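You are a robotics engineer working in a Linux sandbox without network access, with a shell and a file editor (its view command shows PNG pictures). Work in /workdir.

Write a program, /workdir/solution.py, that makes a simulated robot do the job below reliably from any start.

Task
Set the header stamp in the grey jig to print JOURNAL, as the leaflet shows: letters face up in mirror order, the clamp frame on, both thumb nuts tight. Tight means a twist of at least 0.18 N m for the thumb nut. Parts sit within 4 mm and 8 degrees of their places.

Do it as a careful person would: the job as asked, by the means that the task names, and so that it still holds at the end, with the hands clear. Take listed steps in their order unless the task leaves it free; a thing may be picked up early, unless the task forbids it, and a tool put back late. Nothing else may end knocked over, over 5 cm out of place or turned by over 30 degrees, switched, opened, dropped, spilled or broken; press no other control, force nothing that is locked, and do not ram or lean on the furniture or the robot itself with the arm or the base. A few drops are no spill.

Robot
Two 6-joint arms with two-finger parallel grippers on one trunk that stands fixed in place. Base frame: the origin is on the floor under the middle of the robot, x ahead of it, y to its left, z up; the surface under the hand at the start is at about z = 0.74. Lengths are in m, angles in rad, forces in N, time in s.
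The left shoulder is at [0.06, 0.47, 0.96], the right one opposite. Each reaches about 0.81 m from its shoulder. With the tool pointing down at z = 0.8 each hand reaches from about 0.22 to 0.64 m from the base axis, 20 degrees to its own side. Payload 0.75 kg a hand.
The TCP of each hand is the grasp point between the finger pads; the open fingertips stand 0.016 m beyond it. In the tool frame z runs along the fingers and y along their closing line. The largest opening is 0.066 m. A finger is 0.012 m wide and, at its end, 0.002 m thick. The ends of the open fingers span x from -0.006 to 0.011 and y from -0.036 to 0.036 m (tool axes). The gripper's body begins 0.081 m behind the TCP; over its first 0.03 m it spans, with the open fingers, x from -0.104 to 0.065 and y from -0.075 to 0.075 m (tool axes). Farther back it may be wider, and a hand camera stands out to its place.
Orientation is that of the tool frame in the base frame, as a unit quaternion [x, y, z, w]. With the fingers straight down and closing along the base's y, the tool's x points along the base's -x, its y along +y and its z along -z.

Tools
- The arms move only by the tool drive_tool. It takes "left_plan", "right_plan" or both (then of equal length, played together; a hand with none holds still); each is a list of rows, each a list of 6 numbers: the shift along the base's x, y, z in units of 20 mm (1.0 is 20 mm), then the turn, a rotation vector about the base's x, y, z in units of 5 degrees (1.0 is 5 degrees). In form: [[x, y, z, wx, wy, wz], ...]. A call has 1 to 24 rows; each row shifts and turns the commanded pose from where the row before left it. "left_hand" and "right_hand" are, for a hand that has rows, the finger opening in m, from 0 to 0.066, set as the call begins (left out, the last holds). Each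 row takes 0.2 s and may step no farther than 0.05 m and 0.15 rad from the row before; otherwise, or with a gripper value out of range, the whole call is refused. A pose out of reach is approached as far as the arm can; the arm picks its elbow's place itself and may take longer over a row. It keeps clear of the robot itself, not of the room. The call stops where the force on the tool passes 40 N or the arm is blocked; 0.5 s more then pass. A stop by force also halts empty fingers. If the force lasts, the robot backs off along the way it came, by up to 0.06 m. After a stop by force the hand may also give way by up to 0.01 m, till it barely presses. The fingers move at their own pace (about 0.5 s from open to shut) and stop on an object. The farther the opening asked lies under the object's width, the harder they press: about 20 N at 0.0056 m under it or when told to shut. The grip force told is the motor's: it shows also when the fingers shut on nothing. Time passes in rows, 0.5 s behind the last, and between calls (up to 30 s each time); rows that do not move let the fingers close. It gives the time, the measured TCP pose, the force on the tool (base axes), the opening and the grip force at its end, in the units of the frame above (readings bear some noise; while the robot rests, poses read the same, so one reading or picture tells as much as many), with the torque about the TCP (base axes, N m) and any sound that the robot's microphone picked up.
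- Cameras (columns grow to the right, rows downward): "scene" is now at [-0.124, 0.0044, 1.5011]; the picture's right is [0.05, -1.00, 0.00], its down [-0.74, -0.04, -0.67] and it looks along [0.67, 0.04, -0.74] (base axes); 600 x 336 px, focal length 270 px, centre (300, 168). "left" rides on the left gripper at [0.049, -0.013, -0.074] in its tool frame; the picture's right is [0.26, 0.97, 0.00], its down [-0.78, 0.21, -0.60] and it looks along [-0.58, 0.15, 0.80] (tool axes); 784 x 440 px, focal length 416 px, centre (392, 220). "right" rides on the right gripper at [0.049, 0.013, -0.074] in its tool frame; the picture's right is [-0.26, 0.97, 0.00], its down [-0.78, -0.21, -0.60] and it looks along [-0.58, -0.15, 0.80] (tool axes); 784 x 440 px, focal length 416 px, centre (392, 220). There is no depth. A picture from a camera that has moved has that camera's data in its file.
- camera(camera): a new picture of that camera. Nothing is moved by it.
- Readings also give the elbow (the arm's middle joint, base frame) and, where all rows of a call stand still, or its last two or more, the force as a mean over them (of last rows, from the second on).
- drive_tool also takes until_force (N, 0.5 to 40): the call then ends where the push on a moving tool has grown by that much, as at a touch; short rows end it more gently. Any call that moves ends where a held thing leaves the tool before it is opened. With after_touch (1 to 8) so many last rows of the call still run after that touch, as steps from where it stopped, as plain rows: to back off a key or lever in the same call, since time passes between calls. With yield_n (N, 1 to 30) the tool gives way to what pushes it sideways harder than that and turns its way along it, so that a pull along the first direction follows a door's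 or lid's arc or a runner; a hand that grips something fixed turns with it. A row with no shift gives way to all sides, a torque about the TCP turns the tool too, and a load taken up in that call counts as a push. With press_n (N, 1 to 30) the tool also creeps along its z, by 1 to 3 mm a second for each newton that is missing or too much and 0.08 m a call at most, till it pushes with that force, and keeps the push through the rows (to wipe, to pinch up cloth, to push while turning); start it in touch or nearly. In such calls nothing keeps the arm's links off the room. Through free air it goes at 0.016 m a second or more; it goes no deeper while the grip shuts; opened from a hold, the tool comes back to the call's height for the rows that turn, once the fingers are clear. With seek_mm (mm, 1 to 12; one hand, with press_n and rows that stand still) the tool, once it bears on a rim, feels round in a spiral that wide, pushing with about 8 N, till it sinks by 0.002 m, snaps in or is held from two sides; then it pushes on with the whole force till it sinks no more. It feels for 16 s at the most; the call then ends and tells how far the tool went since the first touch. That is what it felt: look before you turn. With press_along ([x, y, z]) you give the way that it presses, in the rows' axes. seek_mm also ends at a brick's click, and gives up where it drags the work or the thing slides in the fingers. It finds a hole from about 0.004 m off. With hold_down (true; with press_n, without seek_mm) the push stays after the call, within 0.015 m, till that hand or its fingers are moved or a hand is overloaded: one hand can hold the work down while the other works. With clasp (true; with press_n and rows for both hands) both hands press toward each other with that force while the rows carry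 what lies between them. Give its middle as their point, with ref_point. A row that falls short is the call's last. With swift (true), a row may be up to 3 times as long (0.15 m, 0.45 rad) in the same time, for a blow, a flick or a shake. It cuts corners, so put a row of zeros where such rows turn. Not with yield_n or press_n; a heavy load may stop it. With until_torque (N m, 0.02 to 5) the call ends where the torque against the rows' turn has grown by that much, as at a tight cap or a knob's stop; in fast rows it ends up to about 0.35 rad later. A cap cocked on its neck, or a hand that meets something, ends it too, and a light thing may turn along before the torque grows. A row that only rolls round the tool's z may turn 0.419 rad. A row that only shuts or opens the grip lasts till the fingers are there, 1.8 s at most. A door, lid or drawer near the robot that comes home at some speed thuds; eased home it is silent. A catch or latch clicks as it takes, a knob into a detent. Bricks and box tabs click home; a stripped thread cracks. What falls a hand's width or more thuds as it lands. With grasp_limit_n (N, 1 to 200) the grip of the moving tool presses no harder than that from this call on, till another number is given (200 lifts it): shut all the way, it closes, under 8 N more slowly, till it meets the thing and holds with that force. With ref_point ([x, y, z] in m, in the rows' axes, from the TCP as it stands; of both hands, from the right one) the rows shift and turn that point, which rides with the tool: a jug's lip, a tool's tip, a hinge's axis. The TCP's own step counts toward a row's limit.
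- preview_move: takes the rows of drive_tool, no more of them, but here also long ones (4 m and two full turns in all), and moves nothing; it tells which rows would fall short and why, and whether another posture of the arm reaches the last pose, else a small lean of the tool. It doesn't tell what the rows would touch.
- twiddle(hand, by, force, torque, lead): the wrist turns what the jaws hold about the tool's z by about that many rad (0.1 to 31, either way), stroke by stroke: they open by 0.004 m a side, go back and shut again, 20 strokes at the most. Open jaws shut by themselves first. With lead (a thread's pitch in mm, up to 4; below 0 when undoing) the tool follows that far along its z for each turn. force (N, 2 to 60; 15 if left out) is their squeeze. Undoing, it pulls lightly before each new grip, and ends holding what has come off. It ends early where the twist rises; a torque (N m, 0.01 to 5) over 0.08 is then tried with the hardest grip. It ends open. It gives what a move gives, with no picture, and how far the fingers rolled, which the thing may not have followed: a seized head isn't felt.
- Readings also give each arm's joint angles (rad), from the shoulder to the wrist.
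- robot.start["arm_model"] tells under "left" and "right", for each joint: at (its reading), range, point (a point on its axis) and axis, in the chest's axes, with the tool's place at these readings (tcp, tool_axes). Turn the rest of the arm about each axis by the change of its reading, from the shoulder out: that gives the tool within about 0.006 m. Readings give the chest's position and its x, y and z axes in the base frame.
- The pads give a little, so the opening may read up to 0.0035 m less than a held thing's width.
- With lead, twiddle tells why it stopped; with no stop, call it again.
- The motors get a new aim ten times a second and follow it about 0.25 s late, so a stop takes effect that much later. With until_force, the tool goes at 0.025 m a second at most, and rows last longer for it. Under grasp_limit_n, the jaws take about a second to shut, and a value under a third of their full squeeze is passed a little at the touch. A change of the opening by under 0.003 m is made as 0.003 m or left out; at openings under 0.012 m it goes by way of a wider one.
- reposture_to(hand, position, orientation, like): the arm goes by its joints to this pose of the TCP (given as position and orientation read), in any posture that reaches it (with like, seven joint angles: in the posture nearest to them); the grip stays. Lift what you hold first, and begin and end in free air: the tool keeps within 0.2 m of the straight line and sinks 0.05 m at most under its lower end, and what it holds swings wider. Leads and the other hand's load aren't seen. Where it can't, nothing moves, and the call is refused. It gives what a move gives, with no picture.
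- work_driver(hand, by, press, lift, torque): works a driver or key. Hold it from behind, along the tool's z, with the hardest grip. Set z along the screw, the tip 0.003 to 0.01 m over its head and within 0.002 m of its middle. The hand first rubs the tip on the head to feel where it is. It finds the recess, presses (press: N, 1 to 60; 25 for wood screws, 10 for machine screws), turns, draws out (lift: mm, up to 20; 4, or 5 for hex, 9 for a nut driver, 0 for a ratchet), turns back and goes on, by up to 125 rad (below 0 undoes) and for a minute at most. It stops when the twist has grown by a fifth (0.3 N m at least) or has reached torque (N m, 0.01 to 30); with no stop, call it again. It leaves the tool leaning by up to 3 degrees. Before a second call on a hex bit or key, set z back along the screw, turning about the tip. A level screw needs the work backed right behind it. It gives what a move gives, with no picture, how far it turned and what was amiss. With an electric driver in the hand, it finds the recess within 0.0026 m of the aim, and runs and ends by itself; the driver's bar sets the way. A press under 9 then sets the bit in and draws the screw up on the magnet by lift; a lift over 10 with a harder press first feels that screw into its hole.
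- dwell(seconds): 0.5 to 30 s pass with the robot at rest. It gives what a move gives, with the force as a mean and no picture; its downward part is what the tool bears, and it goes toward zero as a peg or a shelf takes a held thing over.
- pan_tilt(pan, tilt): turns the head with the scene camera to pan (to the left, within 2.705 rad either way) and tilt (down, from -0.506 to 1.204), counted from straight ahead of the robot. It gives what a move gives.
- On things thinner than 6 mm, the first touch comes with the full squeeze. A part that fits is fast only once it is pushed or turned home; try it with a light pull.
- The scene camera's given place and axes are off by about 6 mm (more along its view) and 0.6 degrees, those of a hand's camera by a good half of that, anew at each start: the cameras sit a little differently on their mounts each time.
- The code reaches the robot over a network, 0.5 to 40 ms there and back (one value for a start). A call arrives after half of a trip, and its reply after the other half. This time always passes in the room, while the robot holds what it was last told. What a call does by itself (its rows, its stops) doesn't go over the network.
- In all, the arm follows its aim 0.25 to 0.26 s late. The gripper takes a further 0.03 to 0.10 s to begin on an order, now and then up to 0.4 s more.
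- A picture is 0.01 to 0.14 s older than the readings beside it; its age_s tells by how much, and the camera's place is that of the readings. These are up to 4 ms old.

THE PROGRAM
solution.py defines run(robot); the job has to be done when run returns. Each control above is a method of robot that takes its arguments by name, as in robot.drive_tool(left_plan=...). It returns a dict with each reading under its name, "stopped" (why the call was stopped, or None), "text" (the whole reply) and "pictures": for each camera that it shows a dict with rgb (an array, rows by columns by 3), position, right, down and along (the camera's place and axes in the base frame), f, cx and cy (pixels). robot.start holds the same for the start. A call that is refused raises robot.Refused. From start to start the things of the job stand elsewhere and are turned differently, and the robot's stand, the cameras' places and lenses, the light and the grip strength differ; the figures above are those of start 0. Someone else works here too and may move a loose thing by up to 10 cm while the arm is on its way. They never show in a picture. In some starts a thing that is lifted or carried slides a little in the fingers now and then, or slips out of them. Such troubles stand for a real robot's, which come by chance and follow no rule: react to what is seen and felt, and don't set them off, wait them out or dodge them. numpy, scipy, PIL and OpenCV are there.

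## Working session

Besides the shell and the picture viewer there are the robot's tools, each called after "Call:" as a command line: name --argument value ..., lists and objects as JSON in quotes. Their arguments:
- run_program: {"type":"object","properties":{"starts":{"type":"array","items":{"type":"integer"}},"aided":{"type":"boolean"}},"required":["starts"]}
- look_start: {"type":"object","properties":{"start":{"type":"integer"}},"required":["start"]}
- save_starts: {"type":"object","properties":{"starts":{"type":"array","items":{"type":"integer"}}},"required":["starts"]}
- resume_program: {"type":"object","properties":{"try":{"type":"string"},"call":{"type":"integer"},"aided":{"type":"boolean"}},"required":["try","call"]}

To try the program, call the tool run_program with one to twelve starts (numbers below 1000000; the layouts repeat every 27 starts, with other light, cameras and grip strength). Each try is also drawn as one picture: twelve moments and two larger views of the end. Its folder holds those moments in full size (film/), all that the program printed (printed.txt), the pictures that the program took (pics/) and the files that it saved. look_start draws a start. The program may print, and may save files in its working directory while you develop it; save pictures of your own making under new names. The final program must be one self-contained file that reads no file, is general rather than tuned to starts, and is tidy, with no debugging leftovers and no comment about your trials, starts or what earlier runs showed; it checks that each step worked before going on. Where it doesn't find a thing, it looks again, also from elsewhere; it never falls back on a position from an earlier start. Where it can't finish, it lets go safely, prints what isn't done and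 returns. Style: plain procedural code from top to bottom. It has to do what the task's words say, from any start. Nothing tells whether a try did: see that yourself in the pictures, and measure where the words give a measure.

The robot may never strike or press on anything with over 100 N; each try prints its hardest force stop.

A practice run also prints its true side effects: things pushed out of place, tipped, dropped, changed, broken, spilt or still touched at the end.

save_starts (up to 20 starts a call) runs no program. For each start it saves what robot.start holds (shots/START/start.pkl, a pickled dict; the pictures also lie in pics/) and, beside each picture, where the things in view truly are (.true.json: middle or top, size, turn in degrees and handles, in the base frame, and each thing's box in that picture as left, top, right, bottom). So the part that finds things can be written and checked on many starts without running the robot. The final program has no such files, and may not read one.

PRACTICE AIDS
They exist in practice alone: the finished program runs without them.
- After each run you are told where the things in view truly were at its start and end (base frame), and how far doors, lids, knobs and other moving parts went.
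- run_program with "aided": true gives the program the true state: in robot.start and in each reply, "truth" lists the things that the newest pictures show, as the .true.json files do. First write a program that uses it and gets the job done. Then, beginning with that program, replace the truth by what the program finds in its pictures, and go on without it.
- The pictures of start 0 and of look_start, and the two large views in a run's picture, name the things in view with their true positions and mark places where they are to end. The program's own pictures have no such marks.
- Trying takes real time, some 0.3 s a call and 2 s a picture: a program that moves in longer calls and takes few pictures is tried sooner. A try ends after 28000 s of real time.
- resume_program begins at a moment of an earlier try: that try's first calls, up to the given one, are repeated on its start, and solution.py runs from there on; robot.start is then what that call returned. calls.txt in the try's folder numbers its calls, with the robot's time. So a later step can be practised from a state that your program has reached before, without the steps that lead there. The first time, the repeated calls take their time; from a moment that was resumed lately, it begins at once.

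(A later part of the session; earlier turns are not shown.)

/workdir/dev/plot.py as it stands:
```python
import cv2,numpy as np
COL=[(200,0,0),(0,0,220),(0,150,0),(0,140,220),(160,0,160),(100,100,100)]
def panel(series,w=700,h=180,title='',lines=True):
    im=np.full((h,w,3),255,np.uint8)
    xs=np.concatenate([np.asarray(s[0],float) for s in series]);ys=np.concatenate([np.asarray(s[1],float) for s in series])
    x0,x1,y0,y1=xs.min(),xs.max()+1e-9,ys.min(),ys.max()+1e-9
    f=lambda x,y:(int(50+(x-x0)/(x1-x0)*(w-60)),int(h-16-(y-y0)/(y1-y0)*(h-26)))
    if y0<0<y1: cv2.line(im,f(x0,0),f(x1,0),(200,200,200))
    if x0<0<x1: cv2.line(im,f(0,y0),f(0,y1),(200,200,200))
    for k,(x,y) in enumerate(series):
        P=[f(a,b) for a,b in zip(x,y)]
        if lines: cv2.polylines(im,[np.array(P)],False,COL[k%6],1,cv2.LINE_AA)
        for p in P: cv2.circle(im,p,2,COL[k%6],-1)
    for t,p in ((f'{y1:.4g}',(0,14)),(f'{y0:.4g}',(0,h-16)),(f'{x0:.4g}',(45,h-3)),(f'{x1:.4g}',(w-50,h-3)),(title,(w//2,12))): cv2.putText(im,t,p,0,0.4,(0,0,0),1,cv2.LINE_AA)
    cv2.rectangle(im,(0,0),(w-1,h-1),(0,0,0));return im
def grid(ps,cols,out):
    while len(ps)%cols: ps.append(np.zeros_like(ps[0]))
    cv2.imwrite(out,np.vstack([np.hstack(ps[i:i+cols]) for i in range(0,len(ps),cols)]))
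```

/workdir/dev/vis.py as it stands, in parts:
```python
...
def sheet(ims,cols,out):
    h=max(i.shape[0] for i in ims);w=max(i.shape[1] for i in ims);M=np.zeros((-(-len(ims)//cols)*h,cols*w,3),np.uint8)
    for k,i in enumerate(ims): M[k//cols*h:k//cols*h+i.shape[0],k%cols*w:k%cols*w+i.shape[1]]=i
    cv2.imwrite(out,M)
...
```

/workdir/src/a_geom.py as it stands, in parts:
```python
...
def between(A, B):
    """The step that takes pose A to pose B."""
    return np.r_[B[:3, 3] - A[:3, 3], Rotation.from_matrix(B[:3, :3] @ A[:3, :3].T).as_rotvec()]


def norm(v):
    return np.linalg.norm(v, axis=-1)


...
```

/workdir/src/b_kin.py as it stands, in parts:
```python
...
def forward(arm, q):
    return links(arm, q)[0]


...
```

View /workdir/v/a.png

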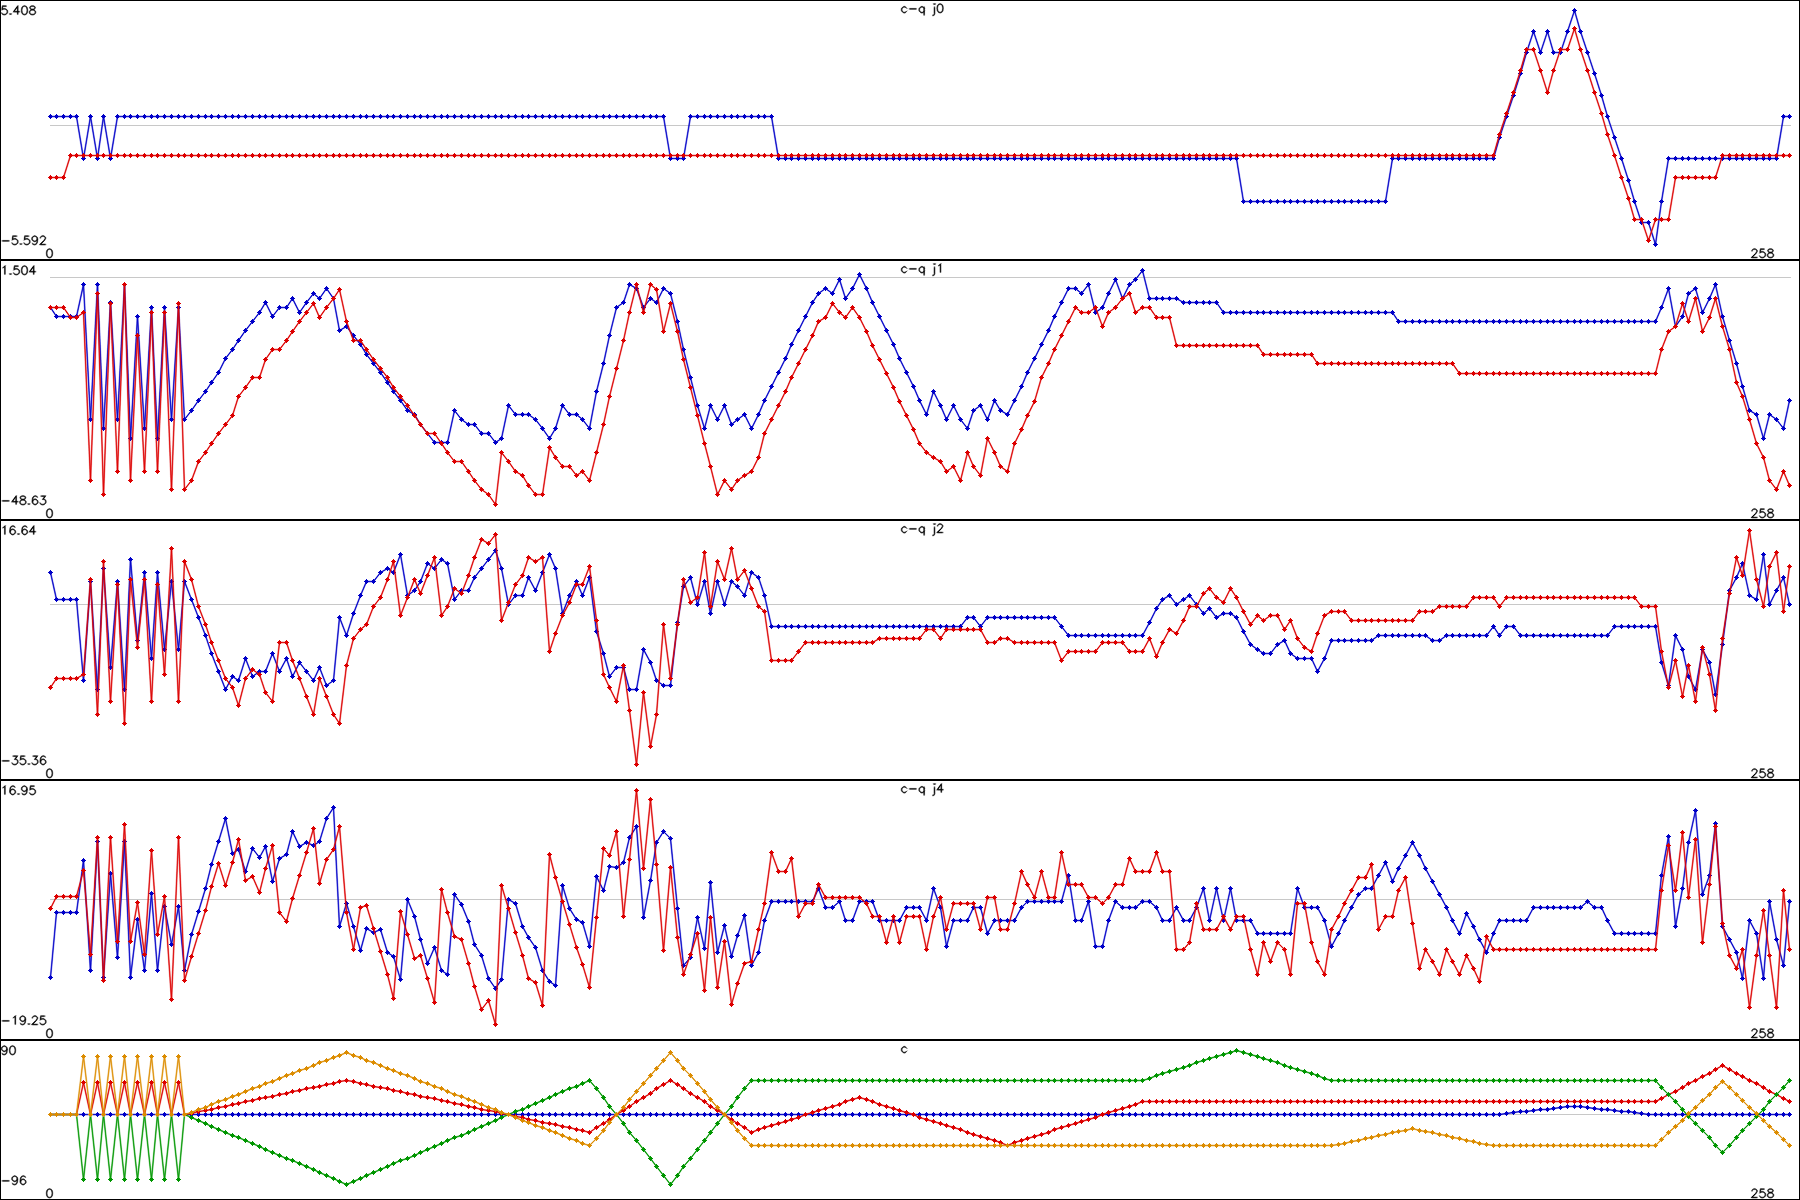

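```bash
cd /workdir && cat > /tmp/j6.py <<'E'
for f in ('src/a_geom.py','src/b_kin.py','dev/vis.py','dev/plot.py'): exec(open(f).read())
np.set_printoptions(precision=1,suppress=True,linewidth=220,formatter={'float':lambda x:f'{x:6.1f}'})
L=pickle.load(open('runs/007_start15/log.pkl','rb'))
A=[e for e in L if e['h']=='left'];B=[e for e in L if e['h']=='right']
for k in list(range(21,106))+list(range(191,216)):
    s=''
    for S,sd in ((A,1),(B,-1)):
        arm=Bag(shoulder=np.array([60,470*sd,960.]));d=between(forward(arm,S[k-1]['c']),forward(arm,S[k]['c']))
        s+=f" | {norm(d[:3]):.2f}mm {norm(d[3:])*1e3:.1f} dq {(S[k]['q']-S[k-1]['q'])[[1,2,4]]*1e3} c-q {(S[k]['c']-S[k]['q'])[[1,2,4]]*1e3}"
    print(k,A[k]['tag'],s)
E
python3 /tmp/j6.py
```

```text
21 ill4  | 0.60mm 1.6 dq [   0.0    0.0   -2.0] c-q [ -28.5    1.1   -5.4] | 0.18mm 1.8 dq [   0.0    0.0    0.0] c-q [ -43.6    5.6   -8.8]
22 ill4  | 0.60mm 1.6 dq [   0.0    0.0    0.0] c-q [ -26.5   -2.9   -1.8] | 0.18mm 1.8 dq [  -2.0    2.0    0.0] c-q [ -39.6   -0.4   -5.2]
23 ill4  | 0.60mm 1.6 dq [   0.0    0.0    0.0] c-q [ -24.5   -6.9    1.8] | 0.17mm 1.8 dq [   0.0    0.0    0.0] c-q [ -37.6   -4.4   -1.6]
24 ill4  | 0.60mm 1.6 dq [   0.0    0.0    0.0] c-q [ -22.5  -10.9    5.4] | 0.17mm 1.8 dq [   0.0    0.0    0.0] c-q [ -35.6   -8.4    2.0]
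25 ill4  | 0.59mm 1.6 dq [   0.0    0.0    0.0] c-q [ -20.5  -14.9    9.0] | 0.17mm 1.8 dq [   0.0    0.0    0.0] c-q [ -33.6  -12.4    5.6]
26 ill4  | 0.59mm 1.6 dq [  -1.0    0.0    0.0] c-q [ -17.5  -18.9   12.6] | 0.17mm 1.8 dq [   0.0    0.0    7.0] c-q [ -31.6  -16.4    2.2]
27 ill4  | 0.59mm 1.6 dq [   0.0   -7.0    9.0] c-q [ -15.5  -15.9    7.2] | 0.16mm 1.8 dq [   0.0   -2.0    0.0] c-q [ -29.6  -18.4    5.8]
28 ill4  | 0.59mm 1.6 dq [   0.0   -3.0    3.0] c-q [ -13.5  -16.9    7.8] | 0.16mm 1.8 dq [  -2.0    0.0    0.0] c-q [ -25.6  -22.4    9.4]
29 ill4  | 0.59mm 1.6 dq [   0.0   -9.0    7.0] c-q [ -11.5  -11.9    4.4] | 0.16mm 1.8 dq [   0.0  -10.0   10.0] c-q [ -23.6  -16.4    3.0]
30 ill4  | 0.59mm 1.6 dq [   0.0    0.0    0.0] c-q [  -9.5  -15.9    8.0] | 0.16mm 1.8 dq [   0.0   -6.0    3.0] c-q [ -21.6  -14.4    3.6]
31 ill4  | 0.59mm 1.6 dq [   0.0   -5.0    5.0] c-q [  -7.5  -14.9    6.6] | 0.15mm 1.8 dq [   2.0   -3.0    6.0] c-q [ -21.6  -15.4    1.2]
32 ill4  | 0.58mm 1.6 dq [   0.0   -4.0    2.0] c-q [  -5.5  -14.9    8.2] | 0.15mm 1.8 dq [  -2.0    0.0    0.0] c-q [ -17.6  -19.4    4.8]
33 ill4  | 0.58mm 1.6 dq [   5.0   -8.0    9.0] c-q [  -8.5  -10.9    2.8] | 0.15mm 1.8 dq [   0.0   -2.0    0.0] c-q [ -15.6  -21.4    8.4]
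34 ill4  | 0.58mm 1.6 dq [   0.0    0.0    0.0] c-q [  -6.5  -14.9    6.4] | 0.15mm 1.8 dq [   2.0  -17.0   14.0] c-q [ -15.6   -8.4   -2.0]
35 ill4  | 0.58mm 1.6 dq [   2.0   -7.0    3.0] c-q [  -6.5  -11.9    7.0] | 0.14mm 1.8 dq [   0.0   -4.0    5.0] c-q [ -13.6   -8.4   -3.4]
36 ill4  | 0.58mm 1.6 dq [   0.0    0.0    0.0] c-q [  -4.5  -15.9   10.6] | 0.14mm 1.8 dq [   0.0    0.0    0.0] c-q [ -11.6  -12.4    0.2]
37 ill4  | 0.58mm 1.6 dq [   5.0   -7.0    6.0] c-q [  -7.5  -12.9    8.2] | 0.14mm 1.8 dq [   0.0    0.0    0.0] c-q [  -9.6  -16.4    3.8]
38 ill4  | 0.57mm 1.6 dq [   0.0   -2.0    3.0] c-q [  -5.5  -14.9    8.8] | 0.14mm 1.8 dq [   0.0    0.0    0.0] c-q [  -7.6  -20.4    7.4]
39 ill4  | 0.57mm 1.6 dq [   0.0   -2.0    4.0] c-q [  -3.5  -16.9    8.4] | 0.14mm 1.8 dq [   0.0    0.0    0.0] c-q [  -5.6  -24.4   11.0]
40 ill4  | 0.57mm 1.6 dq [   3.0   -7.0    3.0] c-q [  -4.5  -13.9    9.0] | 0.13mm 1.8 dq [   5.0  -12.0   12.0] c-q [  -8.6  -16.4    2.6]
41 ill4  | 0.57mm 1.6 dq [   0.0    0.0    0.0] c-q [  -2.5  -17.9   12.6] | 0.13mm 1.8 dq [   0.0    0.0    0.0] c-q [  -6.6  -20.4    6.2]
42 ill4  | 0.57mm 1.6 dq [   4.0   -5.0    2.0] c-q [  -4.5  -16.9   14.2] | 0.13mm 1.8 dq [   0.0    0.0    2.0] c-q [  -4.6  -24.4    7.8]
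43 ill4  | 0.57mm 1.6 dq [   9.0  -18.0   22.0] c-q [ -11.5   -2.9   -4.2] | 0.13mm 1.8 dq [   0.0   -2.0    0.0] c-q [  -2.6  -26.4   11.4]
44 ill4  | 0.57mm 1.6 dq [   1.0    0.0    0.0] c-q [ -10.5   -6.9   -0.6] | 0.12mm 1.8 dq [   9.0  -17.0   17.0] c-q [  -9.6  -13.4   -2.0]
45 ill-4  | 0.57mm 1.6 dq [   0.0   -1.0    0.0] c-q [ -12.5   -1.9   -4.2] | 0.12mm 1.8 dq [   2.0   -2.0    2.0] c-q [ -13.6   -7.4   -7.6]
46 ill-4  | 0.57mm 1.6 dq [   0.0    0.0    0.0] c-q [ -14.5    2.1   -7.8] | 0.13mm 1.8 dq [  -2.0    2.0  -10.0] c-q [ -13.6   -5.4   -1.2]
47 ill-4  | 0.57mm 1.6 dq [   0.0    1.0   -7.0] c-q [ -16.5    5.1   -4.4] | 0.13mm 1.8 dq [   0.0    3.0   -4.0] c-q [ -15.6   -4.4   -0.8]
48 ill-4  | 0.57mm 1.6 dq [   0.0    4.0   -3.0] c-q [ -18.5    5.1   -5.0] | 0.13mm 1.8 dq [   0.0    0.0    0.0] c-q [ -17.6   -0.4   -4.4]
49 ill-4  | 0.57mm 1.6 dq [   0.0    2.0   -4.0] c-q [ -20.5    7.1   -4.6] | 0.13mm 1.8 dq [   0.0    2.0    0.0] c-q [ -19.6    1.6   -8.0]
50 ill-4  | 0.57mm 1.6 dq [   0.0    3.0    0.0] c-q [ -22.5    8.1   -8.2] | 0.14mm 1.8 dq [   0.0    0.0    0.0] c-q [ -21.6    5.6  -11.6]
51 ill-4  | 0.57mm 1.6 dq [   0.0    5.0   -3.0] c-q [ -24.5    7.1   -8.8] | 0.14mm 1.8 dq [   0.0    0.0    0.0] c-q [ -23.6    9.6  -15.2]
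52 ill-4  | 0.58mm 1.6 dq [   0.0    0.0    0.0] c-q [ -26.5   11.1  -12.4] | 0.14mm 1.8 dq [   0.0   16.0  -17.0] c-q [ -25.6   -2.4   -1.8]
53 ill-4  | 0.58mm 1.6 dq [   0.0   13.0  -16.0] c-q [ -28.5    2.1   -0.0] | 0.14mm 1.8 dq [   0.0    0.0    0.0] c-q [ -27.6    1.6   -5.4]
54 ill-4  | 0.58mm 1.6 dq [  -1.0    3.0   -1.0] c-q [ -29.5    3.1   -2.6] | 0.14mm 1.8 dq [   0.0    0.0    0.0] c-q [ -29.6    5.6   -9.0]
55 ill-4  | 0.58mm 1.6 dq [   0.0    2.0    0.0] c-q [ -31.5    5.1   -6.2] | 0.15mm 1.8 dq [   0.0    7.0   -4.0] c-q [ -31.6    2.6   -8.6]
56 ill-4  | 0.58mm 1.6 dq [   0.0    0.0    0.0] c-q [ -33.5    9.1   -9.8] | 0.15mm 1.8 dq [   0.0    0.0    0.0] c-q [ -33.6    6.6  -12.2]
57 ill-4  | 0.58mm 1.6 dq [   0.0    5.0   -6.0] c-q [ -35.5    8.1   -7.4] | 0.15mm 1.8 dq [  -2.0    0.0    0.0] c-q [ -33.6   10.6  -15.8]
58 ill-4  | 0.59mm 1.6 dq [  -2.0    2.0    0.0] c-q [ -35.5   10.1  -11.0] | 0.15mm 1.8 dq [   0.0   17.0  -21.0] c-q [ -35.6   -2.4    1.6]
59 ill-4  | 0.59mm 1.6 dq [  -2.0    5.0   -3.0] c-q [ -35.5    9.1  -11.6] | 0.16mm 1.8 dq [   0.0    2.0    0.0] c-q [ -37.6   -0.4   -2.0]
60 ill-4  | 0.59mm 1.6 dq [  -9.0   12.0  -16.0] c-q [ -28.5    1.1    0.8] | 0.16mm 1.8 dq [   0.0    0.0    0.0] c-q [ -39.6    3.6   -5.6]
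61 ill-4  | 0.59mm 1.6 dq [   0.0    2.0   -2.0] c-q [ -30.5    3.1   -0.8] | 0.16mm 1.8 dq [  -2.0    5.0   -3.0] c-q [ -39.6    2.6   -6.2]
62 ill-4  | 0.59mm 1.6 dq [  -1.0    4.0   -1.0] c-q [ -31.5    3.1   -3.4] | 0.16mm 1.8 dq [   0.0    0.0    0.0] c-q [ -41.6    6.6   -9.8]
63 ill-4  | 0.59mm 1.6 dq [  -2.0    1.0    0.0] c-q [ -31.5    6.1   -7.0] | 0.17mm 1.8 dq [   0.0    0.0    0.0] c-q [ -43.6   10.6  -13.4]
64 ill-4  | 0.59mm 1.6 dq [   0.0    2.0   -2.0] c-q [ -33.5    8.1   -8.6] | 0.17mm 1.8 dq [   0.0    0.0    0.0] c-q [ -45.6   14.6  -17.0]
65 ill-4  | 0.60mm 1.6 dq [  -2.0    2.0    0.0] c-q [ -33.5   10.1  -12.2] | 0.17mm 1.8 dq [  -1.0    5.0   -5.0] c-q [ -46.6   13.6  -15.6]
66 ill-4  | 0.60mm 1.6 dq [   0.0    2.0   -2.0] c-q [ -35.5   12.1  -13.8] | 0.17mm 1.8 dq [   0.0    2.0    0.0] c-q [ -48.6   15.6  -19.2]
67 ill-4  | 0.60mm 1.6 dq [  -3.0    8.0   -5.0] c-q [ -34.5    8.1  -12.4] | 0.18mm 1.8 dq [ -13.0   23.0  -25.0] c-q [ -37.6   -3.4    2.2]
68 ill-4  | 0.60mm 1.6 dq [  -9.0   12.0  -16.0] c-q [ -27.5    0.1   -0.0] | 0.18mm 1.8 dq [   0.0    0.0    0.0] c-q [ -39.6    0.6   -1.4]
69 ill-4  | 0.60mm 1.6 dq [   0.0    2.0   -3.0] c-q [ -29.5    2.1   -0.6] | 0.18mm 1.8 dq [   0.0    0.0    0.0] c-q [ -41.6    4.6   -5.0]
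70 ill-4  | 0.60mm 1.6 dq [  -2.0    4.0    0.0] c-q [ -29.5    2.1   -4.2] | 0.18mm 1.8 dq [  -1.0    2.0    0.0] c-q [ -42.6    6.6   -8.6]
71 ill-4  | 0.60mm 1.6 dq [  -2.0    0.0   -2.0] c-q [ -29.5    6.1   -5.8] | 0.19mm 1.8 dq [   0.0    0.0    0.0] c-q [ -44.6   10.6  -12.2]
72 ill-4  | 0.61mm 1.6 dq [  -1.0    7.0   -2.0] c-q [ -30.5    3.1   -7.4] | 0.19mm 1.8 dq [   0.0    5.0   -3.0] c-q [ -46.6    9.6  -12.8]
73 ill-4  | 0.61mm 1.6 dq [   0.0    0.0    0.0] c-q [ -32.5    7.1  -11.0] | 0.19mm 1.8 dq [  -2.0    3.0    0.0] c-q [ -46.6   10.6  -16.4]
74 ill-4  | 0.61mm 1.6 dq [   0.0    0.0   -2.0] c-q [ -34.5   11.1  -12.6] | 0.19mm 1.8 dq [ -12.0   25.0  -27.0] c-q [ -36.6  -10.4    7.0]
75 ill-4  | 0.61mm 1.6 dq [  -4.0    7.0   -3.0] c-q [ -32.5    8.1  -13.2] | 0.19mm 1.8 dq [   0.0    0.0    0.0] c-q [ -38.6   -6.4    3.4]
76 ill-4  | 0.61mm 1.6 dq [  -7.0   14.0  -19.0] c-q [ -27.5   -1.9    2.2] | 0.20mm 1.8 dq [   0.0    0.0    0.0] c-q [ -40.6   -2.4   -0.2]
77 ill-4  | 0.61mm 1.6 dq [   0.0    0.0    0.0] c-q [ -29.5    2.1   -1.4] | 0.20mm 1.8 dq [  -2.0    1.0    0.0] c-q [ -40.6    0.6   -3.8]
78 ill-4  | 0.61mm 1.6 dq [  -2.0    1.0   -2.0] c-q [ -29.5    5.1   -3.0] | 0.20mm 1.8 dq [   0.0    0.0    0.0] c-q [ -42.6    4.6   -7.4]
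79 ill-4  | 0.62mm 1.6 dq [  -1.0    7.0   -3.0] c-q [ -30.5    2.1   -3.6] | 0.20mm 1.8 dq [  -3.0    4.0   -1.0] c-q [ -41.6    4.6  -10.0]
80 ill-4  | 0.62mm 1.6 dq [   0.0    0.0    0.0] c-q [ -32.5    6.1   -7.2] | 0.21mm 1.8 dq [   0.0    0.0    0.0] c-q [ -43.6    8.6  -13.6]
81 ill12  | 1.85mm 4.8 dq [  -2.0    0.0    0.0] c-q [ -24.5   -5.9    3.6] | 0.61mm 5.3 dq [   0.0    0.0    0.0] c-q [ -37.6   -3.4   -2.8]
82 ill12  | 1.83mm 4.8 dq [   0.0   -7.0   13.0] c-q [ -18.5  -10.9    1.4] | 0.59mm 5.3 dq [   0.0    0.0    0.0] c-q [ -31.6  -15.4    8.0]
83 ill12  | 1.82mm 4.8 dq [   0.0   -7.0    7.0] c-q [ -12.5  -15.9    5.2] | 0.57mm 5.3 dq [   0.0   -9.0   12.0] c-q [ -25.6  -18.4    6.8]
84 ill12  | 1.81mm 4.8 dq [   0.0  -14.0   11.0] c-q [  -6.5  -13.9    5.0] | 0.55mm 5.3 dq [   0.0   -9.0    7.0] c-q [ -19.6  -21.4   10.6]
85 ill12  | 1.79mm 4.8 dq [   5.0  -12.0   10.0] c-q [  -5.5  -13.9    5.8] | 0.53mm 5.3 dq [   0.0  -20.0   24.0] c-q [ -13.6  -13.4   -2.6]
86 ill12  | 1.78mm 4.8 dq [   2.0   -7.0    7.0] c-q [  -1.5  -18.9    9.6] | 0.51mm 5.3 dq [   0.0   -2.0    2.0] c-q [  -7.6  -23.4    6.2]
87 ill12  | 1.77mm 4.8 dq [   7.0  -12.0    9.0] c-q [  -2.5  -18.9   11.4] | 0.48mm 5.3 dq [   0.0    0.0    0.0] c-q [  -1.6  -35.4   17.0]
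88 ill12  | 1.76mm 4.8 dq [  10.0  -21.0   25.0] c-q [  -6.5   -9.9   -2.8] | 0.46mm 5.3 dq [  12.0  -28.0   23.0] c-q [  -7.6  -19.4    4.8]
89 ill12  | 1.74mm 4.8 dq [   4.0   -9.0    5.0] c-q [  -4.5  -12.9    3.0] | 0.44mm 5.3 dq [   0.0    0.0    0.0] c-q [  -1.6  -31.4   15.6]
90 ill12  | 1.73mm 4.8 dq [   7.0   -8.0    5.0] c-q [  -5.5  -16.9    8.8] | 0.42mm 5.3 dq [   7.0  -19.0   21.0] c-q [  -2.6  -24.4    5.4]
91 ill12  | 1.72mm 4.8 dq [   3.0  -11.0    9.0] c-q [  -2.5  -17.9   10.6] | 0.40mm 5.3 dq [  15.0  -32.0   24.0] c-q [ -11.6   -4.4   -7.8]
92 ill12  | 1.70mm 4.8 dq [   7.0  -12.0   12.0] c-q [  -3.5  -17.9    9.4] | 0.38mm 5.3 dq [   0.0    0.0   -2.0] c-q [  -5.6  -16.4    5.0]
93 ill-12  | 1.70mm 4.8 dq [   0.0   -2.0    0.0] c-q [  -9.5   -3.9   -1.4] | 0.38mm 5.3 dq [   0.0    0.0    0.0] c-q [ -11.6   -4.4   -5.8]
94 ill-12  | 1.72mm 4.8 dq [   0.0    4.0   -2.0] c-q [ -15.5    4.1  -10.2] | 0.40mm 5.3 dq [   0.0    2.0   -5.0] c-q [ -17.6    5.6  -11.6]
95 ill-12  | 1.73mm 4.8 dq [   0.0   10.0  -12.0] c-q [ -21.5    6.1   -9.0] | 0.42mm 5.3 dq [   0.0   17.0  -14.0] c-q [ -23.6    0.6   -8.4]
96 ill-12  | 1.74mm 4.8 dq [   0.0   18.0  -17.0] c-q [ -27.5    0.1   -2.8] | 0.44mm 5.3 dq [   0.0   11.0  -14.0] c-q [ -29.6    1.6   -5.2]
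97 ill-12  | 1.76mm 4.8 dq [  -1.0    7.0   -6.0] c-q [ -32.5    5.1   -7.6] | 0.46mm 5.3 dq [   0.0    2.0   -2.0] c-q [ -35.6   11.6  -14.0]
98 ill-12  | 1.77mm 4.8 dq [ -11.0   19.0  -21.0] c-q [ -27.5   -1.9    2.6] | 0.48mm 5.3 dq [  -1.0   24.0  -22.0] c-q [ -40.6   -0.4   -2.8]
99 ill-12  | 1.78mm 4.8 dq [  -3.0    5.0    0.0] c-q [ -30.5    5.1   -8.2] | 0.51mm 5.3 dq [   0.0    2.0    0.0] c-q [ -46.6    9.6  -13.6]
100 ill-12  | 1.79mm 4.8 dq [  -9.0   17.0  -15.0] c-q [ -27.5    0.1   -4.0] | 0.53mm 5.3 dq [  -9.0   16.0  -18.0] c-q [ -43.6    5.6   -6.4]
101 ill-12  | 1.81mm 4.8 dq [  -2.0    7.0   -6.0] c-q [ -31.5    5.1   -8.8] | 0.55mm 5.3 dq [  -4.0    5.0   -1.0] c-q [ -45.6   12.6  -16.2]
102 ill-12  | 1.82mm 4.8 dq [  -7.0   13.0  -14.0] c-q [ -30.5    4.1   -5.6] | 0.57mm 5.3 dq [  -8.0   19.0  -14.0] c-q [ -43.6    5.6  -13.0]
103 ill-12  | 1.83mm 4.8 dq [  -7.0   14.0  -14.0] c-q [ -29.5    2.1   -2.4] | 0.59mm 5.3 dq [  -7.0   10.0  -14.0] c-q [ -42.6    7.6   -9.8]
104 ill-12  | 1.85mm 4.8 dq [  -3.0    7.0   -3.0] c-q [ -32.5    7.1  -10.2] | 0.61mm 5.3 dq [  -7.0   16.0  -11.0] c-q [ -41.6    3.6   -9.6]
105 j1  | 1.19mm 3.0 dq [   0.0    1.0   -2.0] c-q [ -29.5    6.1   -8.2] | 1.81mm 3.0 dq [   0.0    4.0   -5.0] c-q [ -38.6   -0.4   -4.6]
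191 j4  | 0.40mm 2.0 dq [   0.0    0.0    0.0] c-q [  -7.5   -7.9   -5.2] | 0.40mm 2.0 dq [   0.0    0.0    0.0] c-q [ -18.6   -1.4   -2.6]
192 j4  | 0.40mm 2.0 dq [   0.0    0.0    0.0] c-q [  -7.5   -7.9   -3.2] | 0.40mm 2.0 dq [   0.0    0.0    0.0] c-q [ -18.6   -1.4   -0.6]
193 j4  | 0.40mm 2.0 dq [   0.0    0.0    0.0] c-q [  -7.5   -7.9   -1.2] | 0.40mm 2.0 dq [   0.0    2.0    0.0] c-q [ -18.6   -3.4    1.4]
194 j4  | 0.40mm 2.0 dq [   0.0    0.0    0.0] c-q [  -7.5   -7.9    0.8] | 0.40mm 2.0 dq [   0.0    0.0    0.0] c-q [ -18.6   -3.4    3.4]
195 j4  | 0.40mm 2.0 dq [   0.0    0.0    1.0] c-q [  -7.5   -7.9    1.8] | 0.40mm 2.0 dq [   0.0    0.0    2.0] c-q [ -18.6   -3.4    3.4]
196 j4  | 0.40mm 2.0 dq [   0.0    0.0    2.0] c-q [  -7.5   -7.9    1.8] | 0.40mm 2.0 dq [   0.0    0.0    0.0] c-q [ -18.6   -3.4    5.4]
197 j4  | 0.40mm 2.0 dq [   0.0   -1.0    0.0] c-q [  -7.5   -6.9    3.8] | 0.40mm 2.0 dq [   0.0    0.0   12.0] c-q [ -18.6   -3.4   -4.6]
198 j4  | 0.40mm 2.0 dq [   0.0    0.0    0.0] c-q [  -7.5   -6.9    5.8] | 0.40mm 2.0 dq [   0.0    0.0    0.0] c-q [ -18.6   -3.4   -2.6]
199 j4  | 0.40mm 2.0 dq [   0.0    0.0    5.0] c-q [  -7.5   -6.9    2.8] | 0.40mm 2.0 dq [   0.0    0.0    2.0] c-q [ -18.6   -3.4   -2.6]
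200 j4  | 0.40mm 2.0 dq [   2.0    0.0    0.0] c-q [  -9.5   -6.9    4.8] | 0.40mm 2.0 dq [   0.0    0.0   -2.0] c-q [ -18.6   -3.4    1.4]
201 j4  | 0.40mm 2.0 dq [   0.0    0.0    0.0] c-q [  -9.5   -6.9    6.8] | 0.40mm 2.0 dq [   0.0    0.0    0.0] c-q [ -18.6   -3.4    3.4]
202 j4  | 0.40mm 2.0 dq [   0.0    0.0    0.0] c-q [  -9.5   -6.9    8.8] | 0.40mm 2.0 dq [   0.0    0.0    9.0] c-q [ -18.6   -3.4   -3.6]
203 j4  | 0.40mm 2.0 dq [   0.0    0.0    0.0] c-q [  -9.5   -6.9    6.8] | 0.40mm 2.0 dq [   0.0   -2.0    5.0] c-q [ -18.6   -1.4  -10.6]
204 j4  | 0.40mm 2.0 dq [   0.0    0.0    0.0] c-q [  -9.5   -6.9    4.8] | 0.40mm 2.0 dq [   0.0    0.0   -5.0] c-q [ -18.6   -1.4   -7.6]
205 j4  | 0.40mm 2.0 dq [   0.0    1.0    0.0] c-q [  -9.5   -7.9    2.8] | 0.40mm 2.0 dq [   0.0    0.0    0.0] c-q [ -18.6   -1.4   -9.6]
206 j4  | 0.40mm 2.0 dq [   0.0    0.0    0.0] c-q [  -9.5   -7.9    0.8] | 0.40mm 2.0 dq [   0.0   -1.0    0.0] c-q [ -18.6   -0.4  -11.6]
207 j4  | 0.40mm 2.0 dq [   0.0   -1.0    0.0] c-q [  -9.5   -6.9   -1.2] | 0.40mm 2.0 dq [   0.0    0.0   -6.0] c-q [ -18.6   -0.4   -7.6]
208 j4  | 0.40mm 2.0 dq [   0.0    0.0    0.0] c-q [  -9.5   -6.9   -3.2] | 0.40mm 2.0 dq [   0.0    0.0    0.0] c-q [ -18.6   -0.4   -9.6]
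209 j4  | 0.40mm 2.0 dq [   0.0    0.0    0.0] c-q [  -9.5   -6.9   -5.2] | 0.40mm 2.0 dq [   2.0    0.0    0.0] c-q [ -20.6   -0.4  -11.6]
210 j4  | 0.40mm 2.0 dq [   0.0    0.0   -5.0] c-q [  -9.5   -6.9   -2.2] | 0.40mm 2.0 dq [   0.0    0.0   -5.0] c-q [ -20.6   -0.4   -8.6]
211 j4  | 0.40mm 2.0 dq [   0.0    0.0    0.0] c-q [  -9.5   -6.9   -4.2] | 0.40mm 2.0 dq [   0.0   -2.0    0.0] c-q [ -20.6    1.6  -10.6]
212 j4  | 0.40mm 2.0 dq [   0.0    0.0    0.0] c-q [  -9.5   -6.9   -6.2] | 0.40mm 2.0 dq [   0.0    0.0    0.0] c-q [ -20.6    1.6  -12.6]
213 j4  | 0.40mm 2.0 dq [   0.0    0.0    0.0] c-q [  -9.5   -6.9   -8.2] | 0.40mm 2.0 dq [   0.0    0.0   -9.0] c-q [ -20.6    1.6   -5.6]
214 j4  | 0.40mm 2.0 dq [   0.0   -2.0   -5.0] c-q [  -9.5   -4.9   -5.2] | 0.40mm 2.0 dq [   0.0    0.0    0.0] c-q [ -20.6    1.6   -7.6]
215 j0  | 0.38mm 1.0 dq [   0.0    2.0   -2.0] c-q [  -9.5   -6.9   -3.2] | 0.59mm 1.0 dq [   0.0    2.0    0.0] c-q [ -20.6   -0.4   -7.6]
```

```bash
cd /workdir && cat > /tmp/l1.py <<'E'
for f in ('src/a_geom.py','src/b_kin.py','dev/vis.py'): exec(open(f).read())
ims=[]
L=pickle.load(open('runs/006_start15/log.pkl','rb'))
for k,e in enumerate(L):
    if e['tag']=='pic' and e['what']!='stamp':
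        print(k,e['h'],e['what']['name'],e['what']['centre'],e['what']['size'])
        im=np.ascontiguousarray(np.asarray(e['pic']['rgb'])[:,:,::-1]);cv2.putText(im,str(k),(5,20),0,.7,(0,255,255),2);ims.append(cv2.resize(im,None,fx=.6,fy=.6,interpolation=cv2.INTER_AREA))
sheet(ims,4,'v/a.png')
E
python3 /tmp/l1.py
```

```text
89 left letter block [0.485, 0.241, 0.76] [0.017, 0.028, 0.033]
91 left letter block [0.485, 0.241, 0.76] [0.017, 0.028, 0.033]
93 left letter block [0.419, 0.291, 0.76] [0.018, 0.028, 0.033]
95 left letter block [0.419, 0.291, 0.76] [0.018, 0.028, 0.033]
97 left letter block [0.485, 0.291, 0.76] [0.014, 0.028, 0.033]
99 left letter block [0.485, 0.291, 0.76] [0.014, 0.028, 0.033]
102 left thumb nut [0.572, 0.247, 0.746] [0.026, 0.026, 0.013]
106 left thumb nut [0.572, 0.247, 0.746] [0.026, 0.026, 0.013]
110 left thumb nut [0.572, 0.247, 0.746] [0.026, 0.026, 0.013]
200 right letter block [0.435, -0.165, 0.76] [0.018, 0.028, 0.033]
202 right letter block [0.435, -0.165, 0.76] [0.018, 0.028, 0.033]
204 right letter block [0.5, -0.178, 0.76] [0.016, 0.028, 0.033]
206 right letter block [0.5, -0.178, 0.76] [0.016, 0.028, 0.033]
208 right letter block [0.425, -0.214, 0.76] [0.016, 0.028, 0.033]
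210 right letter block [0.425, -0.214, 0.76] [0.016, 0.028, 0.033]
```

View /workdir/v/a.png

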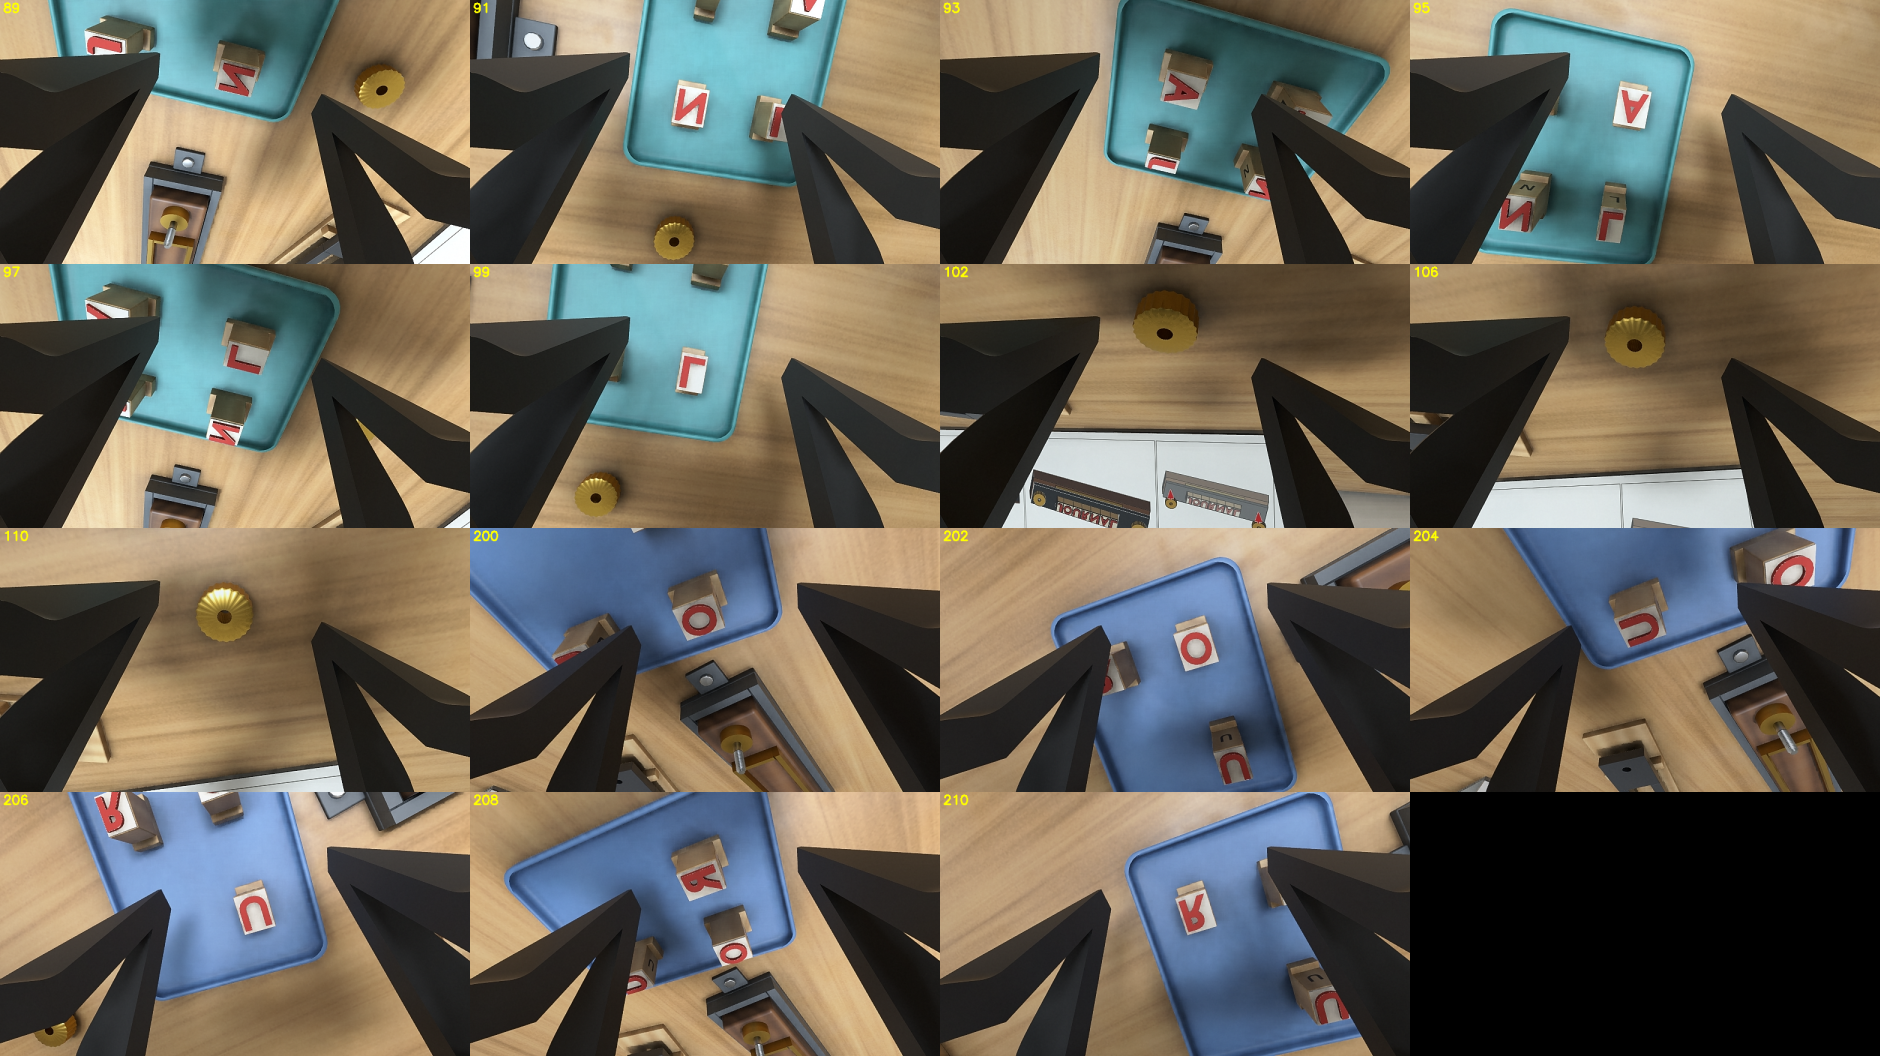

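```bash
cd /workdir && cat > /tmp/l2.py <<'E'
for f in ('src/a_geom.py','src/b_kin.py','dev/vis.py'): exec(open(f).read())
ims=[]
L=pickle.load(open('runs/006_start15/log.pkl','rb'))
for k,c in ((89,(398,115)),(93,(408,130)),(97,(412,135)),(200,(378,130)),(204,(382,140)),(208,(382,128)),(91,(368,172)),(95,(370,172)),(99,(370,180)),(202,(378,192)),(206,(425,192)),(210,(425,192)),(102,(378,95)),(106,(375,120)),(110,(374,143))):
    im=np.ascontiguousarray(np.asarray(L[k]['pic']['rgb'])[c[1]-62:c[1]+62,c[0]-62:c[0]+62,::-1]);im=cv2.resize(im,None,fx=3,fy=3,interpolation=cv2.INTER_CUBIC);cv2.putText(im,str(k),(5,20),0,.7,(0,255,255),2);ims.append(im)
sheet(ims,5,'v/a.png')
E
python3 /tmp/l2.py
```

```text
(no output)
```

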